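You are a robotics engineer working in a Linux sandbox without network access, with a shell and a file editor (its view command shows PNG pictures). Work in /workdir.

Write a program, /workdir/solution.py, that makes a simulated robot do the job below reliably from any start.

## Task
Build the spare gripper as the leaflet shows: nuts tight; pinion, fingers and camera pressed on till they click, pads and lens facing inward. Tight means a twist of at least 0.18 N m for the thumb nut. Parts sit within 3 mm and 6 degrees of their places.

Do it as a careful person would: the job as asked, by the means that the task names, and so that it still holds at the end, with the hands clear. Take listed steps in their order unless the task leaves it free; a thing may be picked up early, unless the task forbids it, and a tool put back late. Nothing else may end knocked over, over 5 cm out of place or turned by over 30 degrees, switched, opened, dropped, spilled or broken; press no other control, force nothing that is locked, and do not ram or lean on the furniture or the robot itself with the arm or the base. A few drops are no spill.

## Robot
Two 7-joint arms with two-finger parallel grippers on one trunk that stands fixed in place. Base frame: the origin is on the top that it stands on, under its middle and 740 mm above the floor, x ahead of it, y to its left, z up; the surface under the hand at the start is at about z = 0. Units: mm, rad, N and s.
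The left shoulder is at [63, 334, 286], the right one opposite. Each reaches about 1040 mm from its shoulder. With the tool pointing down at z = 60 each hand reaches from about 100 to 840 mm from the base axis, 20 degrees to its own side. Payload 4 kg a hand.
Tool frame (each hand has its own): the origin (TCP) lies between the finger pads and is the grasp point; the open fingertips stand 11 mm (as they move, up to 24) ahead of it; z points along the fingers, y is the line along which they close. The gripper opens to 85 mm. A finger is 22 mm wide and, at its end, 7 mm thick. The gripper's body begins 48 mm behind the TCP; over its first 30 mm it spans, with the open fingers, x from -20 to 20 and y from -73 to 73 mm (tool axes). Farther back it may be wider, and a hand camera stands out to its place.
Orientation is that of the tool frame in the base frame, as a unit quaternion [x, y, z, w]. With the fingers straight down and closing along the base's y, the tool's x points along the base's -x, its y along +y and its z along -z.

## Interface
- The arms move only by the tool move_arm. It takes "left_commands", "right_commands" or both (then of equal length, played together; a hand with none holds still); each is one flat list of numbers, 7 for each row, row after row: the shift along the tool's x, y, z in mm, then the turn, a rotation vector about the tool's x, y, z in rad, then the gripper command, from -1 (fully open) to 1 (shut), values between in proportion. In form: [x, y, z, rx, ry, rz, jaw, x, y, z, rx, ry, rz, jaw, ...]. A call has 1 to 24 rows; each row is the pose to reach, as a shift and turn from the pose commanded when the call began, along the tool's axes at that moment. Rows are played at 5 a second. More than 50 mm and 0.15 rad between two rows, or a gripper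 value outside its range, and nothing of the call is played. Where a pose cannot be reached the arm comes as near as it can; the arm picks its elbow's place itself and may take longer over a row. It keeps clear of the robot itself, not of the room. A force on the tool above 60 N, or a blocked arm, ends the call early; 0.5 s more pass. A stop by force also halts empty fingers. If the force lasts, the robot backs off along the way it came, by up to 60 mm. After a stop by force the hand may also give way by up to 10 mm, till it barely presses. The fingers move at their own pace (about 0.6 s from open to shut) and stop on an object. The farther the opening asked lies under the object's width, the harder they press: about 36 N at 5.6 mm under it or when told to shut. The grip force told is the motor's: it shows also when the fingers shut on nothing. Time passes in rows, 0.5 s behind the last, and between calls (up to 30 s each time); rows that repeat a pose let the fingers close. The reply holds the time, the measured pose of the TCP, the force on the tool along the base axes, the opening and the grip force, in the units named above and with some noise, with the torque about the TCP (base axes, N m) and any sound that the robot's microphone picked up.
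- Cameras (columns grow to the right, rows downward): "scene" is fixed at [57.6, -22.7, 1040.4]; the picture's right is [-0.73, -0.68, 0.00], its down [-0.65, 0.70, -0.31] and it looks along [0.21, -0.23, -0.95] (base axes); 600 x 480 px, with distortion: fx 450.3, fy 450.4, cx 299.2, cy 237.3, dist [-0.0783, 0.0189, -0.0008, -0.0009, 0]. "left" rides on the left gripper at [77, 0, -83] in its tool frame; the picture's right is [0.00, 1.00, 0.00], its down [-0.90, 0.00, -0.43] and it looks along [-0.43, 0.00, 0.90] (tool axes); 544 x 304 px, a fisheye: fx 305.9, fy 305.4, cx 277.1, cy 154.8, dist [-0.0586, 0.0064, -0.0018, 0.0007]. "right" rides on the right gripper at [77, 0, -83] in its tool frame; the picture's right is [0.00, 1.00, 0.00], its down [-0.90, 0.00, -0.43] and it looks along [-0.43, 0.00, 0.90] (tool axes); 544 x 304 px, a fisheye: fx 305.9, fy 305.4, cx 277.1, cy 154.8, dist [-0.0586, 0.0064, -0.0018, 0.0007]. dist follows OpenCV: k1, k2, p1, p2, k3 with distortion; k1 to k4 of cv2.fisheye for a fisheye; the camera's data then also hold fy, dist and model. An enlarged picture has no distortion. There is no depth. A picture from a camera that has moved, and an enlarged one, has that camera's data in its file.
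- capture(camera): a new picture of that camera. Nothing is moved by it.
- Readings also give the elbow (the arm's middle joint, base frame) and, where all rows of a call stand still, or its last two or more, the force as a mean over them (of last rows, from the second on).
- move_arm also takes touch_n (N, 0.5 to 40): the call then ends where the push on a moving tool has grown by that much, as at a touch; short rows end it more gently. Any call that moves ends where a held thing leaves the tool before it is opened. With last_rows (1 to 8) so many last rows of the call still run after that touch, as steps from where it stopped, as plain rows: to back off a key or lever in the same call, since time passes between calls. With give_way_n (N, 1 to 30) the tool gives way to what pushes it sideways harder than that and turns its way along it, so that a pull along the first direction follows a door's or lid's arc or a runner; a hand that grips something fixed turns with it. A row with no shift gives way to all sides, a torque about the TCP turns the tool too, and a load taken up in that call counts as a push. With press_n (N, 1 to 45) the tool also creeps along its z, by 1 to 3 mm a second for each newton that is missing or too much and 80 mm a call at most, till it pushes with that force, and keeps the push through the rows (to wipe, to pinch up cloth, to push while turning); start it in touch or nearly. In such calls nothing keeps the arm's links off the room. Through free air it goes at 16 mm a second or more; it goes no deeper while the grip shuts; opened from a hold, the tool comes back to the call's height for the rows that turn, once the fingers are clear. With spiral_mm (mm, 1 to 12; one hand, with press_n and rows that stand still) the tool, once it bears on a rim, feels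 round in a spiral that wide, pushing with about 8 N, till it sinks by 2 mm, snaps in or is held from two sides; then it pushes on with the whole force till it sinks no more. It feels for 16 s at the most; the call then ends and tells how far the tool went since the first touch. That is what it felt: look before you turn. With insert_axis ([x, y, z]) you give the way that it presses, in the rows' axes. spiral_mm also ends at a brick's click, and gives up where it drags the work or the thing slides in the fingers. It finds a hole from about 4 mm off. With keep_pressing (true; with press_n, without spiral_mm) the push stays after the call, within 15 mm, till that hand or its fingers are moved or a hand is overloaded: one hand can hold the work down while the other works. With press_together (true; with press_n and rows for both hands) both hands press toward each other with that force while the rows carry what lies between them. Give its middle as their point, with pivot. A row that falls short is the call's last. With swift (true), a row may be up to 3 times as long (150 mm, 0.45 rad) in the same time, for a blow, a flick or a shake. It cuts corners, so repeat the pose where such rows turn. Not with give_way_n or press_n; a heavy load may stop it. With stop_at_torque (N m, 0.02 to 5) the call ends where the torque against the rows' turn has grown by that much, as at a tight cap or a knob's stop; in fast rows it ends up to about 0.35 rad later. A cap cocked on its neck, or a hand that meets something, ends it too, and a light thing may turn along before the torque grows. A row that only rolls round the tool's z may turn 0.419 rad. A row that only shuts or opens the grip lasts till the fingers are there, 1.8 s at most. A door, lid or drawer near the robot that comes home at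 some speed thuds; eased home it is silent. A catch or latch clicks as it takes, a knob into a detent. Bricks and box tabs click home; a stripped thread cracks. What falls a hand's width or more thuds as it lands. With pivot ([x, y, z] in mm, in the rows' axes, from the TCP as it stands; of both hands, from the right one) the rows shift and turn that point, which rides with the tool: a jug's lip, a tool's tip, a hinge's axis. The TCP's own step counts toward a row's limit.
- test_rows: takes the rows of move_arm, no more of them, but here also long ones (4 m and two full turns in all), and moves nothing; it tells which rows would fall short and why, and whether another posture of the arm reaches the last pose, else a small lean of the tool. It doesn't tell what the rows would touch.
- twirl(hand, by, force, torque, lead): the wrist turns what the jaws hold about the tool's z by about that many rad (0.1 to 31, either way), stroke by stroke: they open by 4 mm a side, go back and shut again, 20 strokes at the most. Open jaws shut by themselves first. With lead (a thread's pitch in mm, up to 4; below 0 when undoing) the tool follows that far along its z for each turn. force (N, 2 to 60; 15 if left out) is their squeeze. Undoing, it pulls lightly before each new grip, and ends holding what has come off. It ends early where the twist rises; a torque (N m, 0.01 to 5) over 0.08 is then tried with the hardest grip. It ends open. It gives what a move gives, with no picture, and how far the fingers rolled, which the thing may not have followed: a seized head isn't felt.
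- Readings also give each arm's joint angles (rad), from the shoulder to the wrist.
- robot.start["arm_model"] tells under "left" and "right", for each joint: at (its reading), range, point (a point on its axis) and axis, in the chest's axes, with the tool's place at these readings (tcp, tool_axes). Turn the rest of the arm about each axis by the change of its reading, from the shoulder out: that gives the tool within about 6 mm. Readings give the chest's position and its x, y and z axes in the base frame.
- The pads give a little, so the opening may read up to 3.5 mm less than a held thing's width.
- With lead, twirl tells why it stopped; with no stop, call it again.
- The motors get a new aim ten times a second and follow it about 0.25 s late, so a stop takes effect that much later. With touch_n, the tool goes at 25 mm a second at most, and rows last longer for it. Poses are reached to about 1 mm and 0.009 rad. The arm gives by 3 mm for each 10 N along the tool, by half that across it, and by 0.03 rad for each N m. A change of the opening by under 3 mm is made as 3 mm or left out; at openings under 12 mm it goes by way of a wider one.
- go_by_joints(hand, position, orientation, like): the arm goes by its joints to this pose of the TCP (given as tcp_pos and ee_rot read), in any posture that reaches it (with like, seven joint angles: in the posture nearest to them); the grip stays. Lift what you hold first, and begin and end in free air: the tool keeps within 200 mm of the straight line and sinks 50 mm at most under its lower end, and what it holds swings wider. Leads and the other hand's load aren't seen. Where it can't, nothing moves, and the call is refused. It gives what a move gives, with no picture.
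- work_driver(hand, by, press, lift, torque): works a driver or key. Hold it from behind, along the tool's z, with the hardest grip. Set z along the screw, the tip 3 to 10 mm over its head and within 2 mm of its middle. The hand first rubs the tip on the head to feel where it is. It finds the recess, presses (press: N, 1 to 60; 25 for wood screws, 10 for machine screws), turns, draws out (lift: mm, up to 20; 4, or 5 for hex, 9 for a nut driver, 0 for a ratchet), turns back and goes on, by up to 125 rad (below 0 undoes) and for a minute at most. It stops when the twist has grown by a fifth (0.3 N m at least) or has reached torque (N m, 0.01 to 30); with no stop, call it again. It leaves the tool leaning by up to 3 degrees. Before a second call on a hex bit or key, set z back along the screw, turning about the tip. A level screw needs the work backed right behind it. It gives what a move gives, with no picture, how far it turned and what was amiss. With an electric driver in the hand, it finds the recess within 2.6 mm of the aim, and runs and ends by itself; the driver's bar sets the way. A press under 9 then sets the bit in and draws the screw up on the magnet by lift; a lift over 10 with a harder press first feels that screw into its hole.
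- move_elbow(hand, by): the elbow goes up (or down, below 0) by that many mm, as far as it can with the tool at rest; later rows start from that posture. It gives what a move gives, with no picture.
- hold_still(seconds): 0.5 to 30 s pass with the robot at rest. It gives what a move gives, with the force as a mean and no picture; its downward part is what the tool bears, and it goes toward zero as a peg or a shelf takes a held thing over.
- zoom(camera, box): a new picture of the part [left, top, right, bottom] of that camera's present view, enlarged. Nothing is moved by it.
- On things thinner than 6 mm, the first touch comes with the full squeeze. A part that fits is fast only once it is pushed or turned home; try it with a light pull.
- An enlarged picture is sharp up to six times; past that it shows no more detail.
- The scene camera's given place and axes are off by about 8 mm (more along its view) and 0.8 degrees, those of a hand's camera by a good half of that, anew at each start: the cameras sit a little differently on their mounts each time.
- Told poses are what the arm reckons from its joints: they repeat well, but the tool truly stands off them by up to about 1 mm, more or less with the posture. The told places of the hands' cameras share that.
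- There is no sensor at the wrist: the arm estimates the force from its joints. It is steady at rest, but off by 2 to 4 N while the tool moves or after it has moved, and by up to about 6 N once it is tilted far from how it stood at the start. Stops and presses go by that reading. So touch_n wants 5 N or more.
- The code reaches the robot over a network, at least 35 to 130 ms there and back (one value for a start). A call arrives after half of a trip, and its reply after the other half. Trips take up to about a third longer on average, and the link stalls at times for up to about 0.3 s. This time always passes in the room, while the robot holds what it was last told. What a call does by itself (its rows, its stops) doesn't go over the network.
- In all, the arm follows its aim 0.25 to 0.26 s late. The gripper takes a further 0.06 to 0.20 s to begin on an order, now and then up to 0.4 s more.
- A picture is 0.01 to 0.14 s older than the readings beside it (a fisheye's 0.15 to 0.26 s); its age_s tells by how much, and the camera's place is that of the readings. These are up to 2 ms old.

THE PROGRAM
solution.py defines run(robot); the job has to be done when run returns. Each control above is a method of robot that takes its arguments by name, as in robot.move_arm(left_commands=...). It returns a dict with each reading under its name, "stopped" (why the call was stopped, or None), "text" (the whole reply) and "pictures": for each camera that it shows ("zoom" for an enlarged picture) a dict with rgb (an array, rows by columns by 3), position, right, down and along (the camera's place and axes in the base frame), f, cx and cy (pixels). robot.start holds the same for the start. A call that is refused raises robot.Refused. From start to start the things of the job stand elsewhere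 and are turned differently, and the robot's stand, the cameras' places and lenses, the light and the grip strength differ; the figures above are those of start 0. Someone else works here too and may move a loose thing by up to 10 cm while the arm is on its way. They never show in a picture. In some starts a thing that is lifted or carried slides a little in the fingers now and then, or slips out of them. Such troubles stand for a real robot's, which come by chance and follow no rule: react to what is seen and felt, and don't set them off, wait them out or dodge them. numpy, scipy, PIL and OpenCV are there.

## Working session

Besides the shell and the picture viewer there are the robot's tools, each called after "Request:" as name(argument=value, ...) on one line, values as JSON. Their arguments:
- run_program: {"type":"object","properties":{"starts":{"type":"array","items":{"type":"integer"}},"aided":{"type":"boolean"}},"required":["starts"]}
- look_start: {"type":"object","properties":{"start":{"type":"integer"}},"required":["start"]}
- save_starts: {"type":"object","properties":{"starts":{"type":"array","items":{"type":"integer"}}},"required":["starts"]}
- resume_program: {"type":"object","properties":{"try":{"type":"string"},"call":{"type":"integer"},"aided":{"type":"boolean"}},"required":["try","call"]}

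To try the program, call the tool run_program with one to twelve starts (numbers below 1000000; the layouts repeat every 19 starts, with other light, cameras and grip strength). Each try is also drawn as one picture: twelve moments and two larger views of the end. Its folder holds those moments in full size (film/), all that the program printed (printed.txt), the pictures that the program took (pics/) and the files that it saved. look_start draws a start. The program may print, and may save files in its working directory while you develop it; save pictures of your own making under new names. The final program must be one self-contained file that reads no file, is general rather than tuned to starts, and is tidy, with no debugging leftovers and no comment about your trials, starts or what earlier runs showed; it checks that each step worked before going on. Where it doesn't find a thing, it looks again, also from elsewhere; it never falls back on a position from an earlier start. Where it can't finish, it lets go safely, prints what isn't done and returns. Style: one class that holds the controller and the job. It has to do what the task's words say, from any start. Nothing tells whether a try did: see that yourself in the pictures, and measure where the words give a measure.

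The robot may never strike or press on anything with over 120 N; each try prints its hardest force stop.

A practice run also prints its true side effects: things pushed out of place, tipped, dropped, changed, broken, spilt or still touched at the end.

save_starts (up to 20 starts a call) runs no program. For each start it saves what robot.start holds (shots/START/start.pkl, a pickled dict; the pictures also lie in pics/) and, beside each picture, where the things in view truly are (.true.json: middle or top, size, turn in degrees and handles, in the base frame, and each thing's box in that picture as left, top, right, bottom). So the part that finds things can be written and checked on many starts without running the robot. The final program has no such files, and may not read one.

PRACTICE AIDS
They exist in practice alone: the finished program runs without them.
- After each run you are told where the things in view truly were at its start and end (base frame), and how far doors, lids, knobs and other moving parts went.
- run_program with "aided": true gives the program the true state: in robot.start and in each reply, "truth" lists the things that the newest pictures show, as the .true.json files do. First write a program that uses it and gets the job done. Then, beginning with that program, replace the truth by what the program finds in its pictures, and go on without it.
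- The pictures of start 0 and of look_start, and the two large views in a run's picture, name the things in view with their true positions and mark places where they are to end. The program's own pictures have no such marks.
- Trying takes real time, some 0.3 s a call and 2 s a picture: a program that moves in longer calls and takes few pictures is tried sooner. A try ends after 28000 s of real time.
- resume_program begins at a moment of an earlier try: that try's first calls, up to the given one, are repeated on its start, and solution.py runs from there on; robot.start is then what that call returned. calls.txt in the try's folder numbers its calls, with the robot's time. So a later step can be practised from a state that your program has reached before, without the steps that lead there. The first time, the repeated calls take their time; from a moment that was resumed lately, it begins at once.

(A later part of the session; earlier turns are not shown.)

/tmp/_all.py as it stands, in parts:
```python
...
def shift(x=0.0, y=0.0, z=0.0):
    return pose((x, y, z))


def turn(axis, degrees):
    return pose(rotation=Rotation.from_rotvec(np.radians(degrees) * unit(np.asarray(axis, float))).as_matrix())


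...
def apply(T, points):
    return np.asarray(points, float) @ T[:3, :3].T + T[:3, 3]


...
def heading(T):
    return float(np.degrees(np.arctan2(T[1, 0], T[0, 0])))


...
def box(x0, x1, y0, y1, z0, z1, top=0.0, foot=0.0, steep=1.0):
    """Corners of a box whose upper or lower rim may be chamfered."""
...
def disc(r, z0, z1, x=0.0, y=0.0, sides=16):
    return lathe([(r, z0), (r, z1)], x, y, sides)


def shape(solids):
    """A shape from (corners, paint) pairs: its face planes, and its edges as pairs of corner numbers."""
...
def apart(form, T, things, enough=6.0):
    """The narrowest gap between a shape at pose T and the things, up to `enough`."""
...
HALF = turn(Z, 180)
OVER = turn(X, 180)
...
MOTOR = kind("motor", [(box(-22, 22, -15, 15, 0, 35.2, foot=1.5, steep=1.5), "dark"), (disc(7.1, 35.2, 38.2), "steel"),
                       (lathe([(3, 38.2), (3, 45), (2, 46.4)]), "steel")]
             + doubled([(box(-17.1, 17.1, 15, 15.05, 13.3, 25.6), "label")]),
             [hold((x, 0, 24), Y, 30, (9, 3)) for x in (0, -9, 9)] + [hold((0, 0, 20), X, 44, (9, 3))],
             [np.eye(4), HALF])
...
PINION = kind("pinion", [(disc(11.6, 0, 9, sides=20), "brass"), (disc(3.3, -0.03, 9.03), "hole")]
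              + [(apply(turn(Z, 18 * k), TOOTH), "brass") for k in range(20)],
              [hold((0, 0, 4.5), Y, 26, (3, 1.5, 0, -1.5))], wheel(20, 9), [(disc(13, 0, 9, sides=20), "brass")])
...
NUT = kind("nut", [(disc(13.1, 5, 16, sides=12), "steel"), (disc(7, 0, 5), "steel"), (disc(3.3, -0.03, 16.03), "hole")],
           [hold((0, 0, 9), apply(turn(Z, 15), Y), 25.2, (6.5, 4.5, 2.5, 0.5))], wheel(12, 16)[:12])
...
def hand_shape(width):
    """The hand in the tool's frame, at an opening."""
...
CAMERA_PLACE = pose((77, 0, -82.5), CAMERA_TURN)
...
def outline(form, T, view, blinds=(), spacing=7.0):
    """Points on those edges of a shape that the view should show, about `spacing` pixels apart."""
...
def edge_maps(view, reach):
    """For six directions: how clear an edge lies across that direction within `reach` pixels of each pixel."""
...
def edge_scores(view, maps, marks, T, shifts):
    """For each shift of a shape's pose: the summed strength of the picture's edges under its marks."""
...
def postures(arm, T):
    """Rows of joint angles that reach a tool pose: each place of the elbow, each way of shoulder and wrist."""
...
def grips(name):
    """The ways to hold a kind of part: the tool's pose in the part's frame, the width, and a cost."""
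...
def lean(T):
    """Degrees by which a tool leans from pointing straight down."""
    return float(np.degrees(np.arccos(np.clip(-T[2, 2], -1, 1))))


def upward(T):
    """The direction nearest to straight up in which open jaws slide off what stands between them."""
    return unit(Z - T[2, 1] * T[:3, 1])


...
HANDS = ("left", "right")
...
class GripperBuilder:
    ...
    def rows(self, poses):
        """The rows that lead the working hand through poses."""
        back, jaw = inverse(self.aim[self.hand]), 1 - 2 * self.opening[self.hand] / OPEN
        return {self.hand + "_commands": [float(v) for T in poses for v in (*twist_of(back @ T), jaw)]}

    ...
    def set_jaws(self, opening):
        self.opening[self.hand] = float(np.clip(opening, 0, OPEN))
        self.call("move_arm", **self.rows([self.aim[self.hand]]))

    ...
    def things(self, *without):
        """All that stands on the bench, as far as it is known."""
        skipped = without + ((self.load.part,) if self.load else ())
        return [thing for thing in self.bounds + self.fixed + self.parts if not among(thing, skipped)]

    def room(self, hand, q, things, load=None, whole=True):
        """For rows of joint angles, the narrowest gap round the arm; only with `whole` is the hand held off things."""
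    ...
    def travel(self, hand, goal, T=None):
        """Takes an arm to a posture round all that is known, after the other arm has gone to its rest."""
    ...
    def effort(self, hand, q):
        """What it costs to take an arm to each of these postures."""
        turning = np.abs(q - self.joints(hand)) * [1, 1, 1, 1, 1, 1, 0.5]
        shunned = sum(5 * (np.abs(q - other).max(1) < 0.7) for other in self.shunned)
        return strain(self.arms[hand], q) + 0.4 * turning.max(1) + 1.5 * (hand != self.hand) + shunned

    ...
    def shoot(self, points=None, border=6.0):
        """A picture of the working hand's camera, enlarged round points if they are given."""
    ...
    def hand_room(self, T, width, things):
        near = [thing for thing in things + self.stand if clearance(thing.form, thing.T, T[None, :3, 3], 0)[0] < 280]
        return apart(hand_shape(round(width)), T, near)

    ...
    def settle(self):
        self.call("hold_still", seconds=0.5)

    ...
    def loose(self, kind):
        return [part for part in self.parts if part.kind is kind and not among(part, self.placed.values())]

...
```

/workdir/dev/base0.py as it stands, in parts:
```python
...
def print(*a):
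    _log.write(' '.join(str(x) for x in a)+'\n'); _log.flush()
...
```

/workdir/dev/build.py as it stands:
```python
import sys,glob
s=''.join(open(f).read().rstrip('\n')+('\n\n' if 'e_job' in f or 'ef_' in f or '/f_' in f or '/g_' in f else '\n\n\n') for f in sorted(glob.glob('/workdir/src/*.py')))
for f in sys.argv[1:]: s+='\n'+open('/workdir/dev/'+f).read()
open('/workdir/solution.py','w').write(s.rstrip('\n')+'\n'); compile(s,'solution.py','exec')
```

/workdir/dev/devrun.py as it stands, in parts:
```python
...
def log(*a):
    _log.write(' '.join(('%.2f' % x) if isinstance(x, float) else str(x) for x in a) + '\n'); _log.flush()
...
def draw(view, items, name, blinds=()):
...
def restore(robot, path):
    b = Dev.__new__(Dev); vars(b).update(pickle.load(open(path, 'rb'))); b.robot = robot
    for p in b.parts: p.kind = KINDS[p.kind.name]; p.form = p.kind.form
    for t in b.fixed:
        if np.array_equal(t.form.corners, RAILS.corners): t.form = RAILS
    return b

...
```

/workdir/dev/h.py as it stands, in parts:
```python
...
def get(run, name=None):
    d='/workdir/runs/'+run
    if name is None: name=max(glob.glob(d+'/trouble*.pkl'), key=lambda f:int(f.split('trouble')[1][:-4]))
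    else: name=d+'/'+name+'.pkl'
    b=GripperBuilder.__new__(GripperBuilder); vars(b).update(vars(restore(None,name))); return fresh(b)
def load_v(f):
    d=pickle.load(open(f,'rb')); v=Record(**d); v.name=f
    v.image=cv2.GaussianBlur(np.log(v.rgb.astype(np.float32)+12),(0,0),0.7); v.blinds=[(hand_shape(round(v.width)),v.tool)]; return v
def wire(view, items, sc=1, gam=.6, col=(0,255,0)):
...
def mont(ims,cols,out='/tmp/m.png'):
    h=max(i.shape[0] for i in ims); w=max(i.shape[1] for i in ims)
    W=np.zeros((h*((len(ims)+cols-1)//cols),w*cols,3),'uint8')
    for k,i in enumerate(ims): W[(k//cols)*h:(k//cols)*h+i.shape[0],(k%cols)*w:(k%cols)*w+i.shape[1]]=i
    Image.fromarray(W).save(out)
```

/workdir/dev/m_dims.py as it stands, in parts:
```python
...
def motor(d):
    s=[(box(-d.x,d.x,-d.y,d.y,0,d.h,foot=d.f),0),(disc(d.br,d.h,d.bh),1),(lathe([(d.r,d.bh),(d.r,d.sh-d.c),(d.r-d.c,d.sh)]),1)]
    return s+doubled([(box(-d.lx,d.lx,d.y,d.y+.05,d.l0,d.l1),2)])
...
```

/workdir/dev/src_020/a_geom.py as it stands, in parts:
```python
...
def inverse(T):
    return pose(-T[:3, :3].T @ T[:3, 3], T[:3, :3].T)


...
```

View /tmp/m.png

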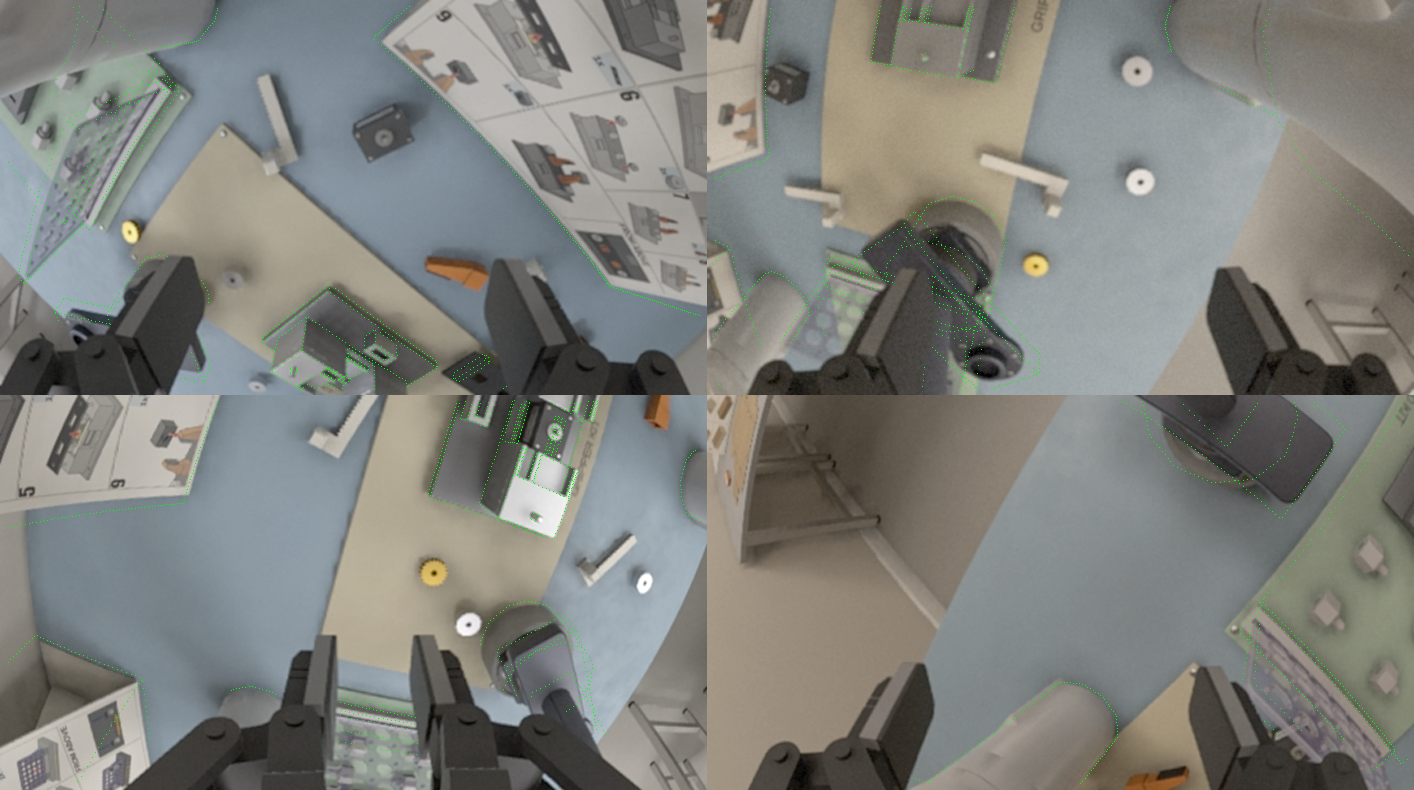

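```bash
cd /workdir; cat > /tmp/t.py <<'EOF'
exec(open('/workdir/dev/h.py').read())
from collections import Counter
for s,kind in ((5,MOTOR),(11,MOTOR),(9,PINION),(10,PINION),(13,NUT)):
    b=get('022_start%d'%s); part=b.loose(kind)[0]; things=b.things(part)
    R=[]
    for g in grips(kind.name):
        for same in kind.alike:
            T=part.T@same@g.T
            if lean(T)>70: continue
            r=b.hand_room(T,g.width+8,things)
            if r<0: continue
            qs={h:postures(b.arms[h],T) for h in HANDS}
            rm={h:(b.room(h,q,things,whole=False).max() if len(q) else -99) for h,q in qs.items()}
            up=min(b.hand_room(shift(*h*upward(T))@T,g.width+8,things) for h in (12,30,55,80,110,150))
            ax=min(b.hand_room(T@shift(z=-h),g.width+8,things) for h in (12,30,55,80,110,150))
            R.append((lean(T),r,up,ax,rm['left'],rm['right'],heading(T),g.cost))
    R=np.array(R); print(s,kind.name,part.T[:3,3],len(R))
    if len(R):
        ok=R[:,4:6].max(1)>8; print('  armok',ok.sum(),'up',(ok&(R[:,2]>0.5)).sum(),'ax',(ok&(R[:,3]>0.5)).sum())
        S=R[ok]; S=S[np.argsort(-np.minimum(S[:,1],np.maximum(S[:,2],S[:,3]))+S[:,0]/30)]; print(S[:5].round(1))
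EOF
time python /tmp/t.py
```

```text
5 motor [ 225.32 -157.96    6.59] 136
  armok 52 up 52 ax 52
[[  15.     6.     6.     6.    56.9  -99.  -106.3    0. ]
 [  15.     6.     6.     6.    56.9  -99.  -106.3    0. ]
 [  15.     6.     6.     6.    55.5  -99.  -106.3    0.4]
 [  15.     6.     6.     6.    55.5  -99.  -106.3    0.4]
 [  15.     6.     6.     6.    49.   -99.  -106.3    0.3]]
11 motor [ 172.51 -203.33    4.56] 46
  armok 30 up 30 ax 30
[[ 23.5   6.    5.8   6.   49.7 -99.  -54.5   1.3]
 [ 23.5   6.    5.8   6.   49.7 -99.  -54.5   1.3]
 [ 16.3   5.8   5.8   5.8  32.9 -99.  -55.3   1.3]
 [ 16.3   5.8   5.8   5.8  32.9 -99.  -55.3   1.3]
 [ 30.9   6.    5.8   6.   56.5 -99.  -53.7   1.3]]
9 pinion [-27.08  87.08   4.22] 8
  armok 0 up 0 ax 0
[]
10 pinion [-65.44 -58.66   0.64] 380
  armok 196 up 152 ax 188
[[  22.     4.3    1.7    6.     9.6    9.6 -121.8    1.2]
 [  22.     4.3    1.7    6.     9.6    9.6 -121.8    1.2]
 [  22.     4.3    1.7    6.     9.6    9.6 -121.8    1.2]
 [  22.     4.3    1.7    6.     9.6    9.6 -121.8    1.2]
 [  22.     4.3    6.     6.    18.6  -99.  -103.9    1.2]]
13 nut [66.88 46.73  6.24] 216
  armok 128 up 54 ax 124
[[  22.6    6.     4.6    6.   -99.    12.5 -120.2    1.2]
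 [  22.6    6.     4.6    6.   -99.    12.5 -120.2    1.2]
 [  22.6    6.     4.6    6.   -99.    12.5   59.8    1.2]
 [  22.6    6.     4.6    6.   -99.    12.5   59.8    1.2]
 [  30.1    5.    -4.1    6.    18.3   18.3   29.8    1.2]]
real	0m53.613s
user	0m53.674s
sys	0m0.096s
```

```bash
cd /workdir; grep -n "SAVED motor" -B3 runs/022_start9/log.txt | cut -c1-150; grep -h "fall short" runs/02*/log.txt | cut -c1-500 | sed 's/.*g [0-9.]* //' | sort | uniq -c | sort -rn | head; sed -n '80,92p' runs/022_start9/calls.txt
```

```text
83-  #87 126.50 hold_ r {'seconds': 0.5} [-67.03  16.72 196.26] lean 30 F [-0.9, -0.8, 0.0] M [0.18, -0.23, 0.17] w 85.30 g 0.00  
84-fit 24 housing share 0.80 len 4557 change [-0.53 -0.08  0.78 -0.    0.04 -0.11]
85-CHECK 25 motor [-0.04  0.54  0.91] tilt 0.9 share 0.88 clicked False TRUE [ 0.3 -0.4 -1.2] tilt 0
86:SAVED motor call 88
80 117.0 s move_arm
81 118.2 s move_arm
82 119.8 s move_arm
83 121.5 s go_by_joints
84 122.6 s hold_still
85 122.7 s zoom
86 125.5 s go_by_joints
87 126.5 s hold_still
88 126.6 s zoom
89 129.6 s go_by_joints
90 135.7 s go_by_joints
91 136.8 s hold_still
92 136.8 s zoom
```

```bash
cd /workdir; cat > dev/x5.py <<'EOF'
def main(robot):
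    b = restore(robot, '/workdir/runs/022_start9/motor.pkl'); b.now.update(robot.start)
    T0 = shift(230, 20, 220) @ OVER @ HALF
    q = postures(b.arms['right'], T0); q = q[b.effort('right', q).argmin()]
    b.travel('right', q, T0); b.set_jaws(35)
    mast = b.stand[:-2]; first = 1
    for az in (0, 60, -90):
      for z in (-120, 20, 120, 250):
        for yaw in (0, 90, 180):
            if z < 0: continue
            P = [turn(Z, az) @ shift(x, 0, z) @ turn(Z, yaw) @ OVER @ HALF for x in np.arange(200, 60, -7)]
            pre = [shift(z=200) @ P[0]]
            r = robot.test_rows(**b.rows(pre + P))
            key = [k for k in r if 'fall short' in k]
            t = ' | '.join(l for l in r['text'].split('\n') if l.strip())
            if first or not key: log(t[:600]); first = not key
            if key:
                v = r[key[0]]; log(az, z, yaw, key, str(v)[:200])
                log('    ', [round(apart(hand_shape(35), T, mast, 80)) for T in P])
EOF
python dev/build.py devrun.py x5.py
```

```text
(no output)
```

Request:
resume_program(try="022_start9", call=88)

```text
start 9: the program ran to its end; ended at 141 s after 29 calls; force stops 0; side effects: none; picture: runs/023_start9/film.png
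truly, at the start (base frame, mm): servo motor middle [256.0, 198.0, 23.0], turned -152.0 degrees; toothed rack middle [457.0, 13.0, 16.0], turned -40.0 degrees; toothed rack middle [155.0, 206.0, 19.0], turned 106.0 degrees; slotted cover middle [422.0, -158.0, 21.0], turned -45.0 degrees; camera bracket middle [401.0, -250.0, 47.0], turned -45.0 degrees; thumb nut middle [91.0, -161.0, 8.0], turned -52.0 degrees; gripper finger middle [339.0, 47.0, 10.0], turned -113.0 degrees; thumb nut middle [98.0, 38.0, 14.0], turned 46.0 degrees; gripper finger middle [545.0, -97.0, 10.0], turned 50.0 degrees; brass pinion middle [-28.0, 87.0, 8.0], turned -69.0 degrees; wrist camera middle [527.0, -279.0, 15.0], turned -48.0 degrees; gripper leaflet middle [476.0, 211.0, 133.0], turned -41.0 degrees; gripper housing middle [226.0, -85.0, 47.0], turned -45.0 degrees
truly, at the end (base frame, mm): servo motor middle [217.0, -94.0, 47.0], turned 135.0 degrees; toothed rack middle [457.0, 13.0, 16.0], turned -40.0 degrees; toothed rack middle [155.0, 206.0, 19.0], turned 106.0 degrees; slotted cover middle [422.0, -158.0, 21.0], turned -45.0 degrees; camera bracket middle [401.0, -250.0, 47.0], turned -45.0 degrees; thumb nut middle [91.0, -161.0, 8.0], turned -52.0 degrees; gripper finger middle [339.0, 47.0, 10.0], turned -113.0 degrees; thumb nut middle [98.0, 38.0, 14.0], turned 46.0 degrees; gripper finger middle [545.0, -97.0, 10.0], turned 50.0 degrees; brass pinion middle [-28.0, 87.0, 8.0], turned -69.0 degrees; wrist camera middle [527.0, -279.0, 15.0], turned -48.0 degrees; gripper housing middle [226.0, -85.0, 47.0], turned -45.0 degrees; small peg board middle [-20.0, 179.0, 79.0], turned -135.0 degrees; gripper leaflet middle [476.0, 211.0, 133.0], turned -41.0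 degrees; hexagon plug middle [-26.0, 240.0, 18.0], turned -45.0 degrees; stand leaflet middle [100.0, 665.0, 133.0], turned -45.0 degrees
```

```bash
cd /workdir; cut -c1-330 runs/023*/log.txt | head -70
```

```text
  #89 136.90 go_by r  [-70.96  90.09 219.61] lean 0 F [-1.0, 0.3, 0.7] M [-0.07, -0.31, 0.12] w 85.30 g 0.00 [ 1.09  0.29 -0.03  1.82  0.01  1.04  2.01] 
  #90 138.30 move_ r  [-70.89  90.16 219.61] lean 0 F [-0.8, 0.2, 1.2] M [-0.08, -0.21, 0.05] w 35.10 g 0.20  
right hand would fall short: row 16, 17, 18, 19, 20, 21 (row 16: the arm would meet the robot's body; short by 8.0 mm and 0.0 rad; no clear posture reaches the last pose from here; it does with the tool turned by [-0.524, 0.0, 0.0] rad about the base axes)
0 20 0 ['right hand would fall short'] row 16, 17, 18, 19, 20, 21 (row 16: the arm would meet the robot's body; short by 8.0 mm and 0.0 rad; no clear posture reaches the last pose from here; it does with the tool turned by [-0.524, 0.0, 0.
     [31, 24, 17, 10, 3, -4, -11, -14, -12, -12, -12, -12, -12, -12, -12, -16, -20, -13, -18, -21]
0 20 90 ['right hand would fall short'] row 17, 18, 19, 20, 21 (row 17: the arm would meet the robot's body; short by 8.0 mm and 0.0 rad; no clear posture reaches the last pose from here)
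     [61, 54, 47, 40, 33, 26, 19, 12, 5, -2, -9, -15, -19, -19, -19, -19, -20, -23, -27, -32]
0 20 180 ['right hand would fall short'] row 1, 2, 3, 4, 5, 6, 7, 8, 9, 10, 11, 12, 13, 14, 15, 16, 17, 18, 19, 20, 21 (row 1: joint 6, 7 at its end (1 is at the shoulder); short by 6.0 mm and 0.698 rad; no clear posture reaches the last pos
     [72, 65, 58, 51, 44, 37, 30, 23, 16, 9, 2, -5, -12, -12, -12, -12, -12, -12, -18, -18]
0 120 0 ['right hand would fall short'] row 19, 20, 21 (row 19: the arm would meet the robot's body; short by 4.0 mm and 0.0 rad; no clear posture reaches the last pose from here; it does with the tool turned by [-0.192, 0.192, 0.0] rad abo
     [80, 78, 73, 67, 62, 56, 50, 44, 39, 33, 27, 22, 16, 11, 6, -1, -8, -14, -21, -19]
every row is in reach
right hand would fall short: row 1, 2, 3, 4, 5, 6, 7, 8, 9, 10, 11, 12, 13, 14, 15, 16, 17, 18, 19, 20, 21 (row 1: joint 6, 7 at its end (1 is at the shoulder); short by 28.0 mm and 0.82 rad; another posture of the arm reaches the last pose)
0 120 180 ['right hand would fall short'] row 1, 2, 3, 4, 5, 6, 7, 8, 9, 10, 11, 12, 13, 14, 15, 16, 17, 18, 19, 20, 21 (row 1: joint 6, 7 at its end (1 is at the shoulder); short by 28.0 mm and 0.82 rad; another posture of the arm reaches th
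     [80, 80, 80, 80, 80, 73, 66, 59, 54, 53, 46, 39, 32, 25, 19, 12, 5, -2, -9, -12]
every row is in reach
every row is in reach
right hand would fall short: row 1, 2, 3, 4, 5, 6, 7, 8, 9, 10, 11, 12, 13, 14, 15, 16, 17, 18, 19, 20, 21 (row 1: joint 6, 7 at its end (1 is at the shoulder); short by 75.0 mm and 0.995 rad; another posture of the arm reaches the last pose)
0 250 180 ['right hand would fall short'] row 1, 2, 3, 4, 5, 6, 7, 8, 9, 10, 11, 12, 13, 14, 15, 16, 17, 18, 19, 20, 21 (row 1: joint 6, 7 at its end (1 is at the shoulder); short by 75.0 mm and 0.995 rad; another posture of the arm reaches t
     [80, 80, 80, 80, 80, 80, 80, 80, 80, 80, 80, 80, 76, 70, 64, 58, 53, 47, 42, 36]
60 20 0 ['right hand would fall short'] row 15, 16, 17, 18, 19, 20, 21 (row 15: the arm would meet the robot's body; short by 6.0 mm and 0.0 rad; no clear posture reaches the last pose from here; it does with the tool turned by [-0.506, -0.
     [37, 30, 26, 22, 17, 13, 9, 4, -2, -8, -12, -14, -14, -12, -15, -20, -18, -15, -21, -18]
60 20 90 ['right hand would fall short'] row 1, 2, 3, 4, 5, 6, 7, 8, 9, 10, 11, 17, 18, 19, 20, 21 (row 1: joint 6, 7 at its end (1 is at the shoulder); short by 19.0 mm and 0.244 rad; no clear posture reaches the last pose from here)
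     [67, 60, 53, 46, 39, 32, 26, 22, 17, 12, 9, 4, -3, -10, -17, -19, -19, -23, -27, -32]
60 20 180 ['right hand would fall short'] row 20, 21 (row 20: the arm would meet the robot's body; short by 8.0 mm and 0.0 rad; no clear posture reaches the last pose from here; it does with the tool turned by [-0.244, -0.07, 0.0] rad about t
     [78, 71, 64, 57, 50, 43, 36, 29, 24, 20, 16, 11, 6, 2, -4, -10, -12, -12, -12, -18]
60 120 0 ['right hand would fall short'] row 18, 19, 20, 21 (row 18: the arm would meet the robot's body; short by 5.0 mm and 0.0 rad; no clear posture reaches the last pose from here; it does with the tool turned by [-0.227, 0.122, 0.0] rad
     [73, 66, 59, 52, 45, 38, 32, 27, 21, 16, 11, 6, 1, -4, -9, -12, -16, -17, -17, -17]
60 120 90 ['right hand would fall short'] row 1, 2, 3, 4, 5, 6, 7, 8, 9, 10, 21 (row 1: joint 6, 7 at its end (1 is at the shoulder); short by 30.0 mm and 0.367 rad; no clear posture reaches the last pose from here; it does with the tool turn
     [80, 80, 77, 70, 64, 57, 51, 45, 38, 36, 33, 27, 22, 16, 12, 6, 1, -6, -10, -14]
every row is in reach
every row is in reach
right hand would fall short: row 1, 2, 3, 4, 5, 6, 7, 8, 9, 10, 11, 12 (row 1: joint 6, 7 at its end (1 is at the shoulder); short by 67.0 mm and 0.576 rad; another posture of the arm reaches the last pose)
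60 250 90 ['right hand would fall short'] row 1, 2, 3, 4, 5, 6, 7, 8, 9, 10, 11, 12 (row 1: joint 6, 7 at its end (1 is at the shoulder); short by 67.0 mm and 0.576 rad; another posture of the arm reaches the last pose)
     [80, 80, 80, 80, 76, 71, 64, 59, 54, 48, 44, 41, 37, 34, 30, 23, 18, 17, 15, 13]
every row is in reach
right hand would fall short: row 2, 3, 4, 5, 6, 7, 8, 9, 10, 11, 12, 13, 14, 15, 16, 17, 18, 19, 20, 21 (row 2: joint 4 at its end (1 is at the shoulder); short by 145.0 mm and 0.0 rad; no clear posture reaches the last pose from here; it does with the tool turned by [0.0, 0.524, 0.0] rad about the base axes)
-90 20 0 ['right hand would fall short'] row 2, 3, 4, 5, 6, 7, 8, 9, 10, 11, 12, 13, 14, 15, 16, 17, 18, 19, 20, 21 (row 2: joint 4 at its end (1 is at the shoulder); short by 145.0 mm and 0.0 rad; no clear posture reaches the last pose from
     [51, 44, 37, 30, 23, 16, 10, 10, 10, 5, -2, -9, -14, -12, -17, -20, -14, -21, -16, -17]
-90 20 90 ['right hand would fall short'] row 2, 3, 4, 5, 6, 7, 8, 9, 10, 11, 12, 13, 14, 15, 17, 18, 19, 20, 21 (row 2: joint 4 at its end (1 is at the shoulder); short by 145.0 mm and 0.0 rad; no clear posture reaches the last pose from her
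     [80, 74, 67, 60, 53, 46, 39, 32, 25, 18, 11, 4, -3, -10, -17, -19, -19, -23, -27, -32]
-90 20 180 ['right hand would fall short'] row 2, 3, 4, 5, 6, 7, 8, 9, 10, 11, 12, 13, 14, 15, 16, 17, 21 (row 2: the arm would meet the robot's body; short by 154.0 mm and 0.0 rad; no clear posture reaches the last pose from here; it does wit
     [80, 80, 78, 71, 64, 57, 50, 43, 36, 29, 22, 15, 12, 12, 11, 4, -3, -10, -12, -12]
-90 120 0 ['right hand would fall short'] row 2, 3, 4, 5, 6, 7, 17, 18, 19, 20, 21 (row 2: joint 4 at its end (1 is at the shoulder); short by 44.0 mm and 0.0 rad; no clear posture reaches the last pose from here; it does with the tool turned
     [80, 74, 67, 60, 53, 46, 39, 32, 25, 18, 11, 4, -3, -10, -13, -13, -14, -21, -20, -20]
-90 120 90 ['right hand would fall short'] row 2, 3, 4, 5, 6, 7, 20, 21 (row 2: joint 4 at its end (1 is at the shoulder); short by 45.0 mm and 0.0 rad; no clear posture reaches the last pose from here; it does with the tool turned by [0.192, 
     [80, 80, 80, 80, 80, 76, 69, 62, 55, 48, 41, 34, 27, 20, 13, 6, -1, -8, -15, -21]
-90 120 180 ['right hand would fall short'] row 2, 3, 4, 5, 6, 7 (row 2: the arm would meet the robot's body; short by 54.0 mm and 0.0 rad; no clear posture reaches the last pose from here; it does with the tool turned by [-0.192, 0.192, 0.0] r
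     [80, 80, 80, 80, 80, 80, 80, 73, 66, 59, 52, 45, 38, 31, 24, 17, 10, 3, -4, -11]
every row is in reach
every row is in reach
every row is in reach
real 14.65 0.80
```

```bash
cd /workdir; cat > dev/x5.py <<'EOF'
def main(robot):
    b = restore(robot, '/workdir/runs/022_start9/motor.pkl'); b.now.update(robot.start)
    n = 0
    for target, views in ((np.array([-10, 0, 80.]), ((0, 20), (-40, 20), (-100, 15), (-120, 50), (45, 45), (0, 75), (110, 60))), (apply(b.site, [-360, 10, 70]), ((45, 45), (-20, 35), (135, 60)))):
      for az, el in views:
        best = None
        for far, daz, dele, roll in itertools.product((300, 380), (0, 10, -10), (0, 10), range(0, 360, 30)):
            eye = shift(*target) @ turn(Z, az + daz) @ turn(Y, -90 - el - dele) @ shift(z=-far) @ turn(Z, roll)
            T = eye @ inverse(CAMERA_PLACE)
            for hand in HANDS:
                q = postures(b.arms[hand], T)
                q = q[b.room(hand, q, b.things()) > 22] if len(q) else q
                if len(q):
                    c = b.effort(hand, q) + abs(daz) / 3 + dele / 3 + far / 50
                    if best is None or c.min() < best[0]: best = c.min(), hand, q[c.argmin()], T
        if best is None: log('none', az, el); continue
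        try: b.travel(*best[1:])
        except RuntimeError as e: log(e); continue
        b.settle()
        v = b.shoot(target + box(-95, 95, -95, 95, -70, 70) * 0.8); draw(v, [], 'v%d' % n); n += 1; log('view', n - 1, az, el)
EOF
python dev/build.py devrun.py x5.py
```

```text
(no output)
```

Request:
resume_program(try="022_start9", call=88)

```text
start 9: the program ran to its end; ended at 232 s after 44 calls; force stops 0; side effects: none; picture: runs/024_start9/film.png
truly, at the start (base frame, mm): servo motor middle [256.0, 198.0, 23.0], turned -152.0 degrees; toothed rack middle [457.0, 13.0, 16.0], turned -40.0 degrees; toothed rack middle [155.0, 206.0, 19.0], turned 106.0 degrees; slotted cover middle [422.0, -158.0, 21.0], turned -45.0 degrees; camera bracket middle [401.0, -250.0, 47.0], turned -45.0 degrees; thumb nut middle [91.0, -161.0, 8.0], turned -52.0 degrees; gripper finger middle [339.0, 47.0, 10.0], turned -113.0 degrees; thumb nut middle [98.0, 38.0, 14.0], turned 46.0 degrees; gripper finger middle [545.0, -97.0, 10.0], turned 50.0 degrees; brass pinion middle [-28.0, 87.0, 8.0], turned -69.0 degrees; wrist camera middle [527.0, -279.0, 15.0], turned -48.0 degrees; gripper leaflet middle [476.0, 211.0, 133.0], turned -41.0 degrees; gripper housing middle [226.0, -85.0, 47.0], turned -45.0 degrees
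truly, at the end (base frame, mm): servo motor middle [217.0, -94.0, 47.0], turned 135.0 degrees; toothed rack middle [457.0, 13.0, 16.0], turned -40.0 degrees; toothed rack middle [155.0, 206.0, 19.0], turned 106.0 degrees; slotted cover middle [422.0, -158.0, 21.0], turned -45.0 degrees; camera bracket middle [401.0, -250.0, 47.0], turned -45.0 degrees; thumb nut middle [91.0, -161.0, 8.0], turned -52.0 degrees; gripper finger middle [339.0, 47.0, 10.0], turned -113.0 degrees; thumb nut middle [98.0, 38.0, 14.0], turned 46.0 degrees; gripper finger middle [545.0, -97.0, 10.0], turned 50.0 degrees; brass pinion middle [-28.0, 87.0, 8.0], turned -69.0 degrees; wrist camera middle [527.0, -279.0, 15.0], turned -48.0 degrees; small peg board middle [-20.0, 179.0, 79.0], turned -135.0 degrees; hexagon plug middle [-132.0, 218.0, 18.0], turned -45.0 degrees; hexagon plug middle [-90.0, 176.0, 18.0], turned -45.0 degrees; hexagon plug middle [-69.0, 282.0, 18.0], turned -45.0 degrees; hexagon plug middle [-26.0, 240.0, 18.0], turned -45.0 degrees
```

```bash
cd /workdir; grep -v "#" runs/024*/log.txt | cut -c1-200; cat > /tmp/t.py <<'EOF'
exec(open('/workdir/dev/h.py').read())
b=get('022_start9')
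V=[load_v(f) for f in sorted(glob.glob('/workdir/runs/024_start9/v*.v'))]
mont([wire(v,[(t.form,t.T) for t in b.stand+b.fixed[1:]],.9) for v in V],3)
EOF
python /tmp/t.py
```

```text
view 0 0 20
view 1 -40 20
view 2 -100 15
view 3 -120 50
view 4 45 45
view 5 0 75
view 6 110 60
view 7 45 45
view 8 -20 35
view 9 135 60
real 89.13 7.55
```

View /tmp/m.png

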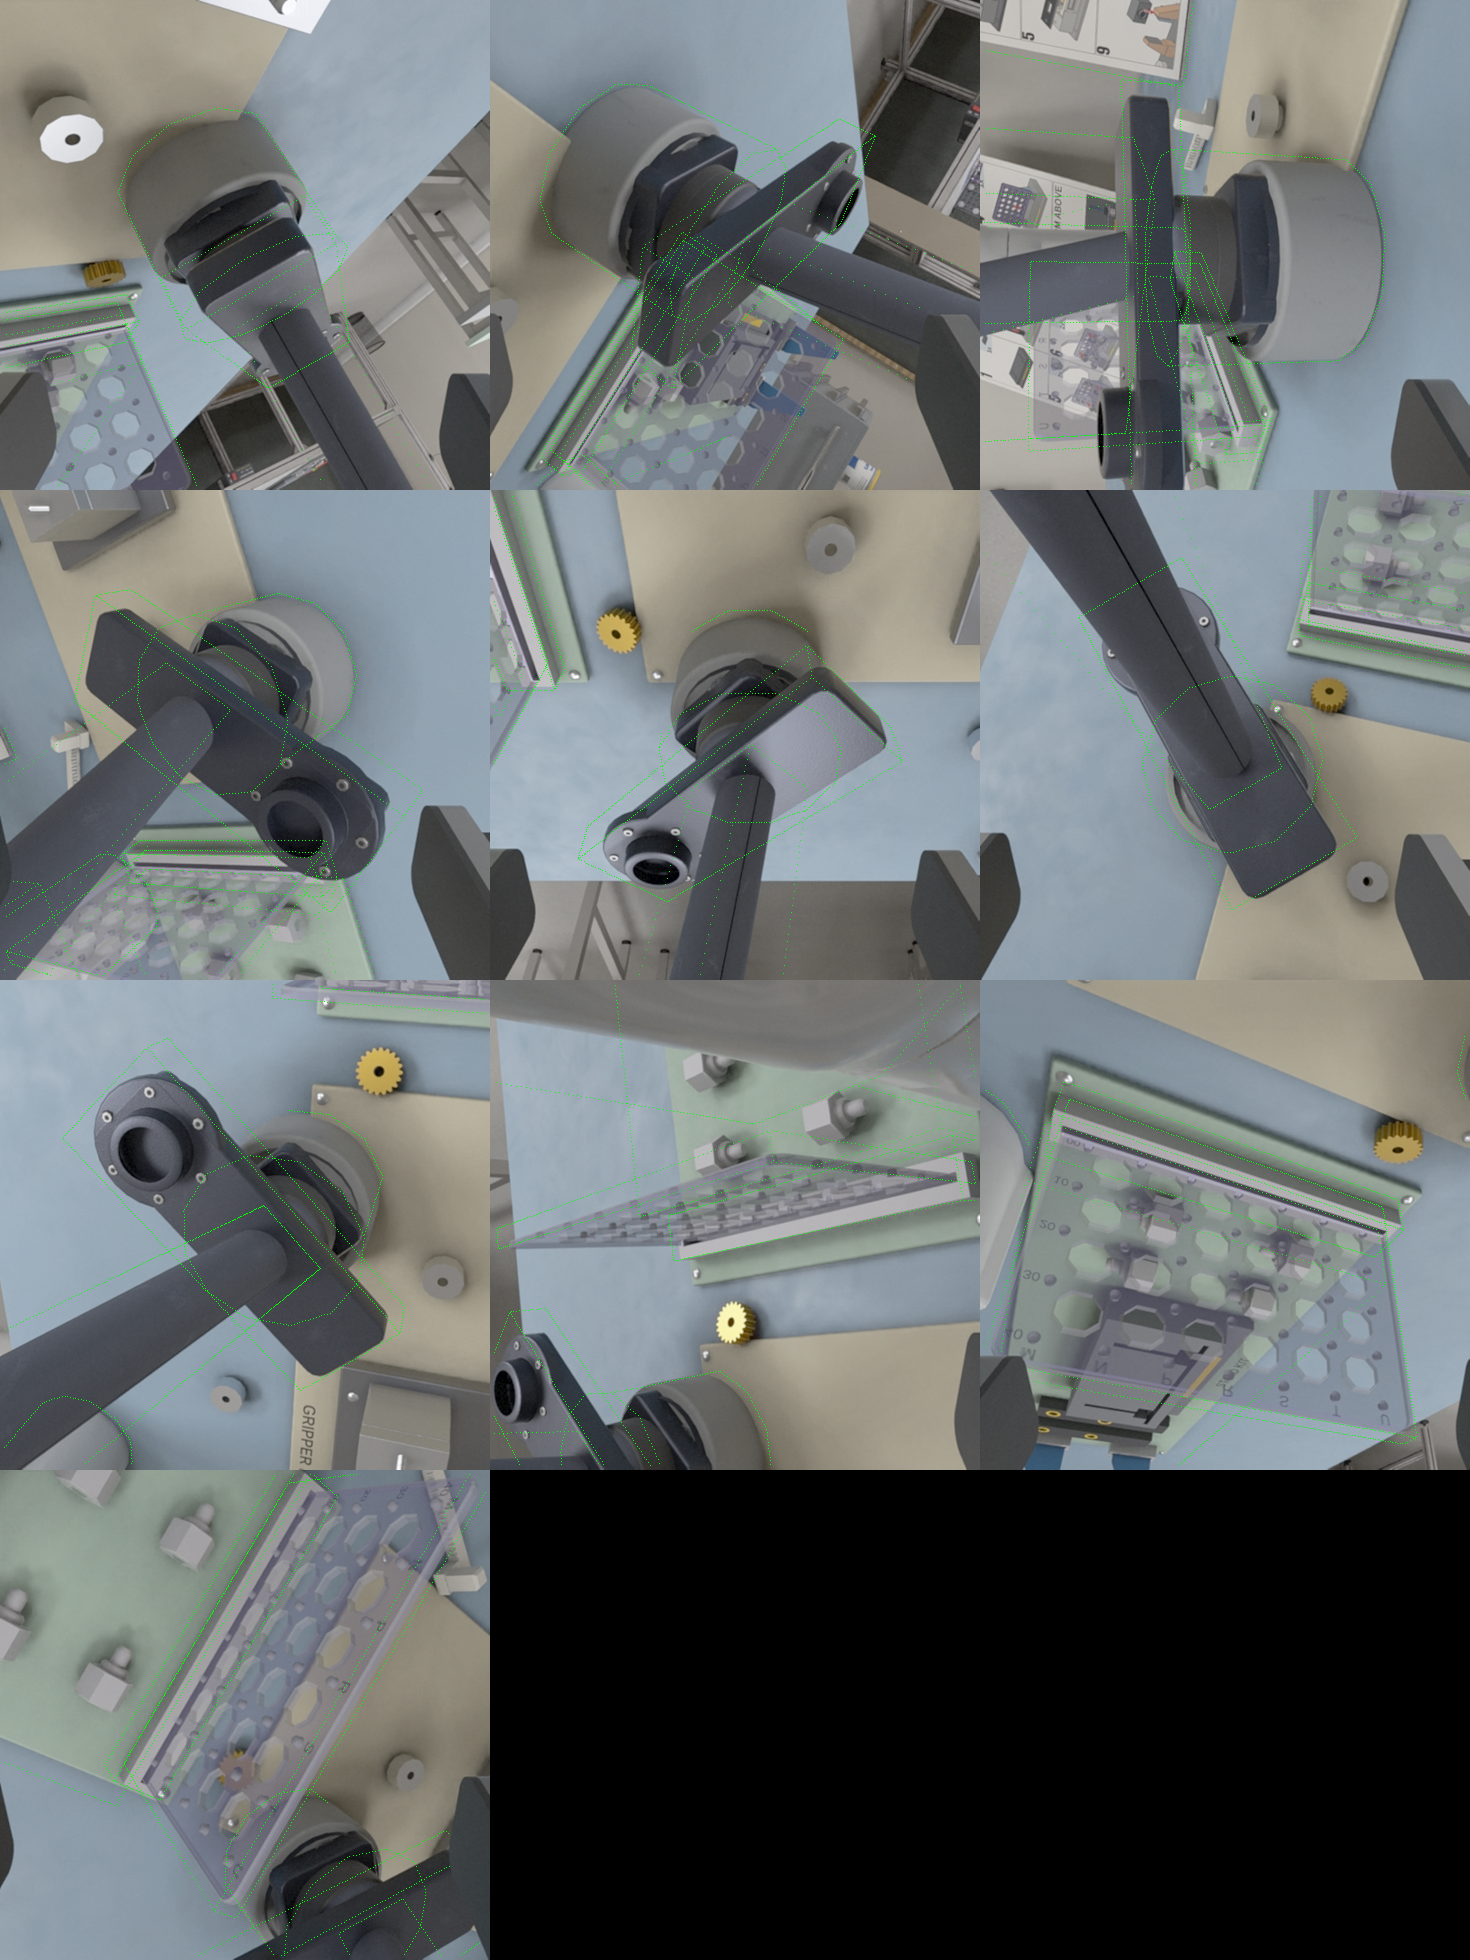

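```bash
cd /workdir; cat > /tmp/t.py <<'EOF'
exec(open('/workdir/dev/h.py').read())
b=get('022_start9')
V=[load_v(f) for f in sorted(glob.glob('/workdir/runs/024_start9/v*.v'))]
def pole(r,x0,k): return np.r_[disc(r,100,101,x=x0)[:16], disc(r,400,401,x=x0-k*300)[:16]]
def model(p):
    return shape([(c,'r') for c in (disc(p['fr'],0,p['fh'],sides=32), box(-p['nx'],p['nx'],-p['ny'],p['ny'],p['fh'],p['nh']), disc(p['nr'],p['nh'],p['z0'],sides=24),
      box(p['cx'],p['x1'],-p['w'],p['w'],p['z0'],p['z1']), disc(p['cr'],p['z0'],p['z1'],x=p['cx'],sides=24), disc(p['br'],p['z1'],p['bh'],x=p['cx'],sides=24), pole(p['pr'],p['px'],p['k']/100))])
p=dict(fr=50,fh=42,nx=35,ny=35,nh=62,nr=30,z0=92,z1=110,cx=-83,x1=68,w=25,cr=30,br=17,bh=122,pr=15,px=0,k=25)
M=[edge_maps(v,2) for v in V[:7]]
def score(p):
    f=model(p); s=0;n=0
    for v,m in zip(V,M):
        mk=outline(f,np.eye(4),v,spacing=6); s+=edge_scores(v,m,mk,np.eye(4),np.zeros((1,3)))[0]-0.4*len(mk.points)
    return s
best=score(p)
for it in range(2):
  for k in p:
    for d in ((-5,-3,-1.5,1.5,3,5) if it==0 else (-1,1)):
        q=dict(p); q[k]=p[k]+d
        try: s=score(q)
        except Exception: continue
        if s>best+0.5: best,bq=s,q
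        else: continue
    p=globals().get('bq',p)
print(p,best)
mont([wire(V[i],[(model(p),np.eye(4))],.9) for i in (1,2,3,4,5,6)],3)
EOF
time python /tmp/t.py
```

```text
{'fr': 49.5, 'fh': 47, 'nx': 33.5, 'ny': 33.5, 'nh': 62, 'nr': 31, 'z0': 89, 'z1': 107, 'cx': -82, 'x1': 72, 'w': 26, 'cr': 33, 'br': 18, 'bh': 119, 'pr': 16.5, 'px': -1.5, 'k': 25} 1682.2848
real	0m9.686s
user	0m18.010s
sys	0m0.151s
```

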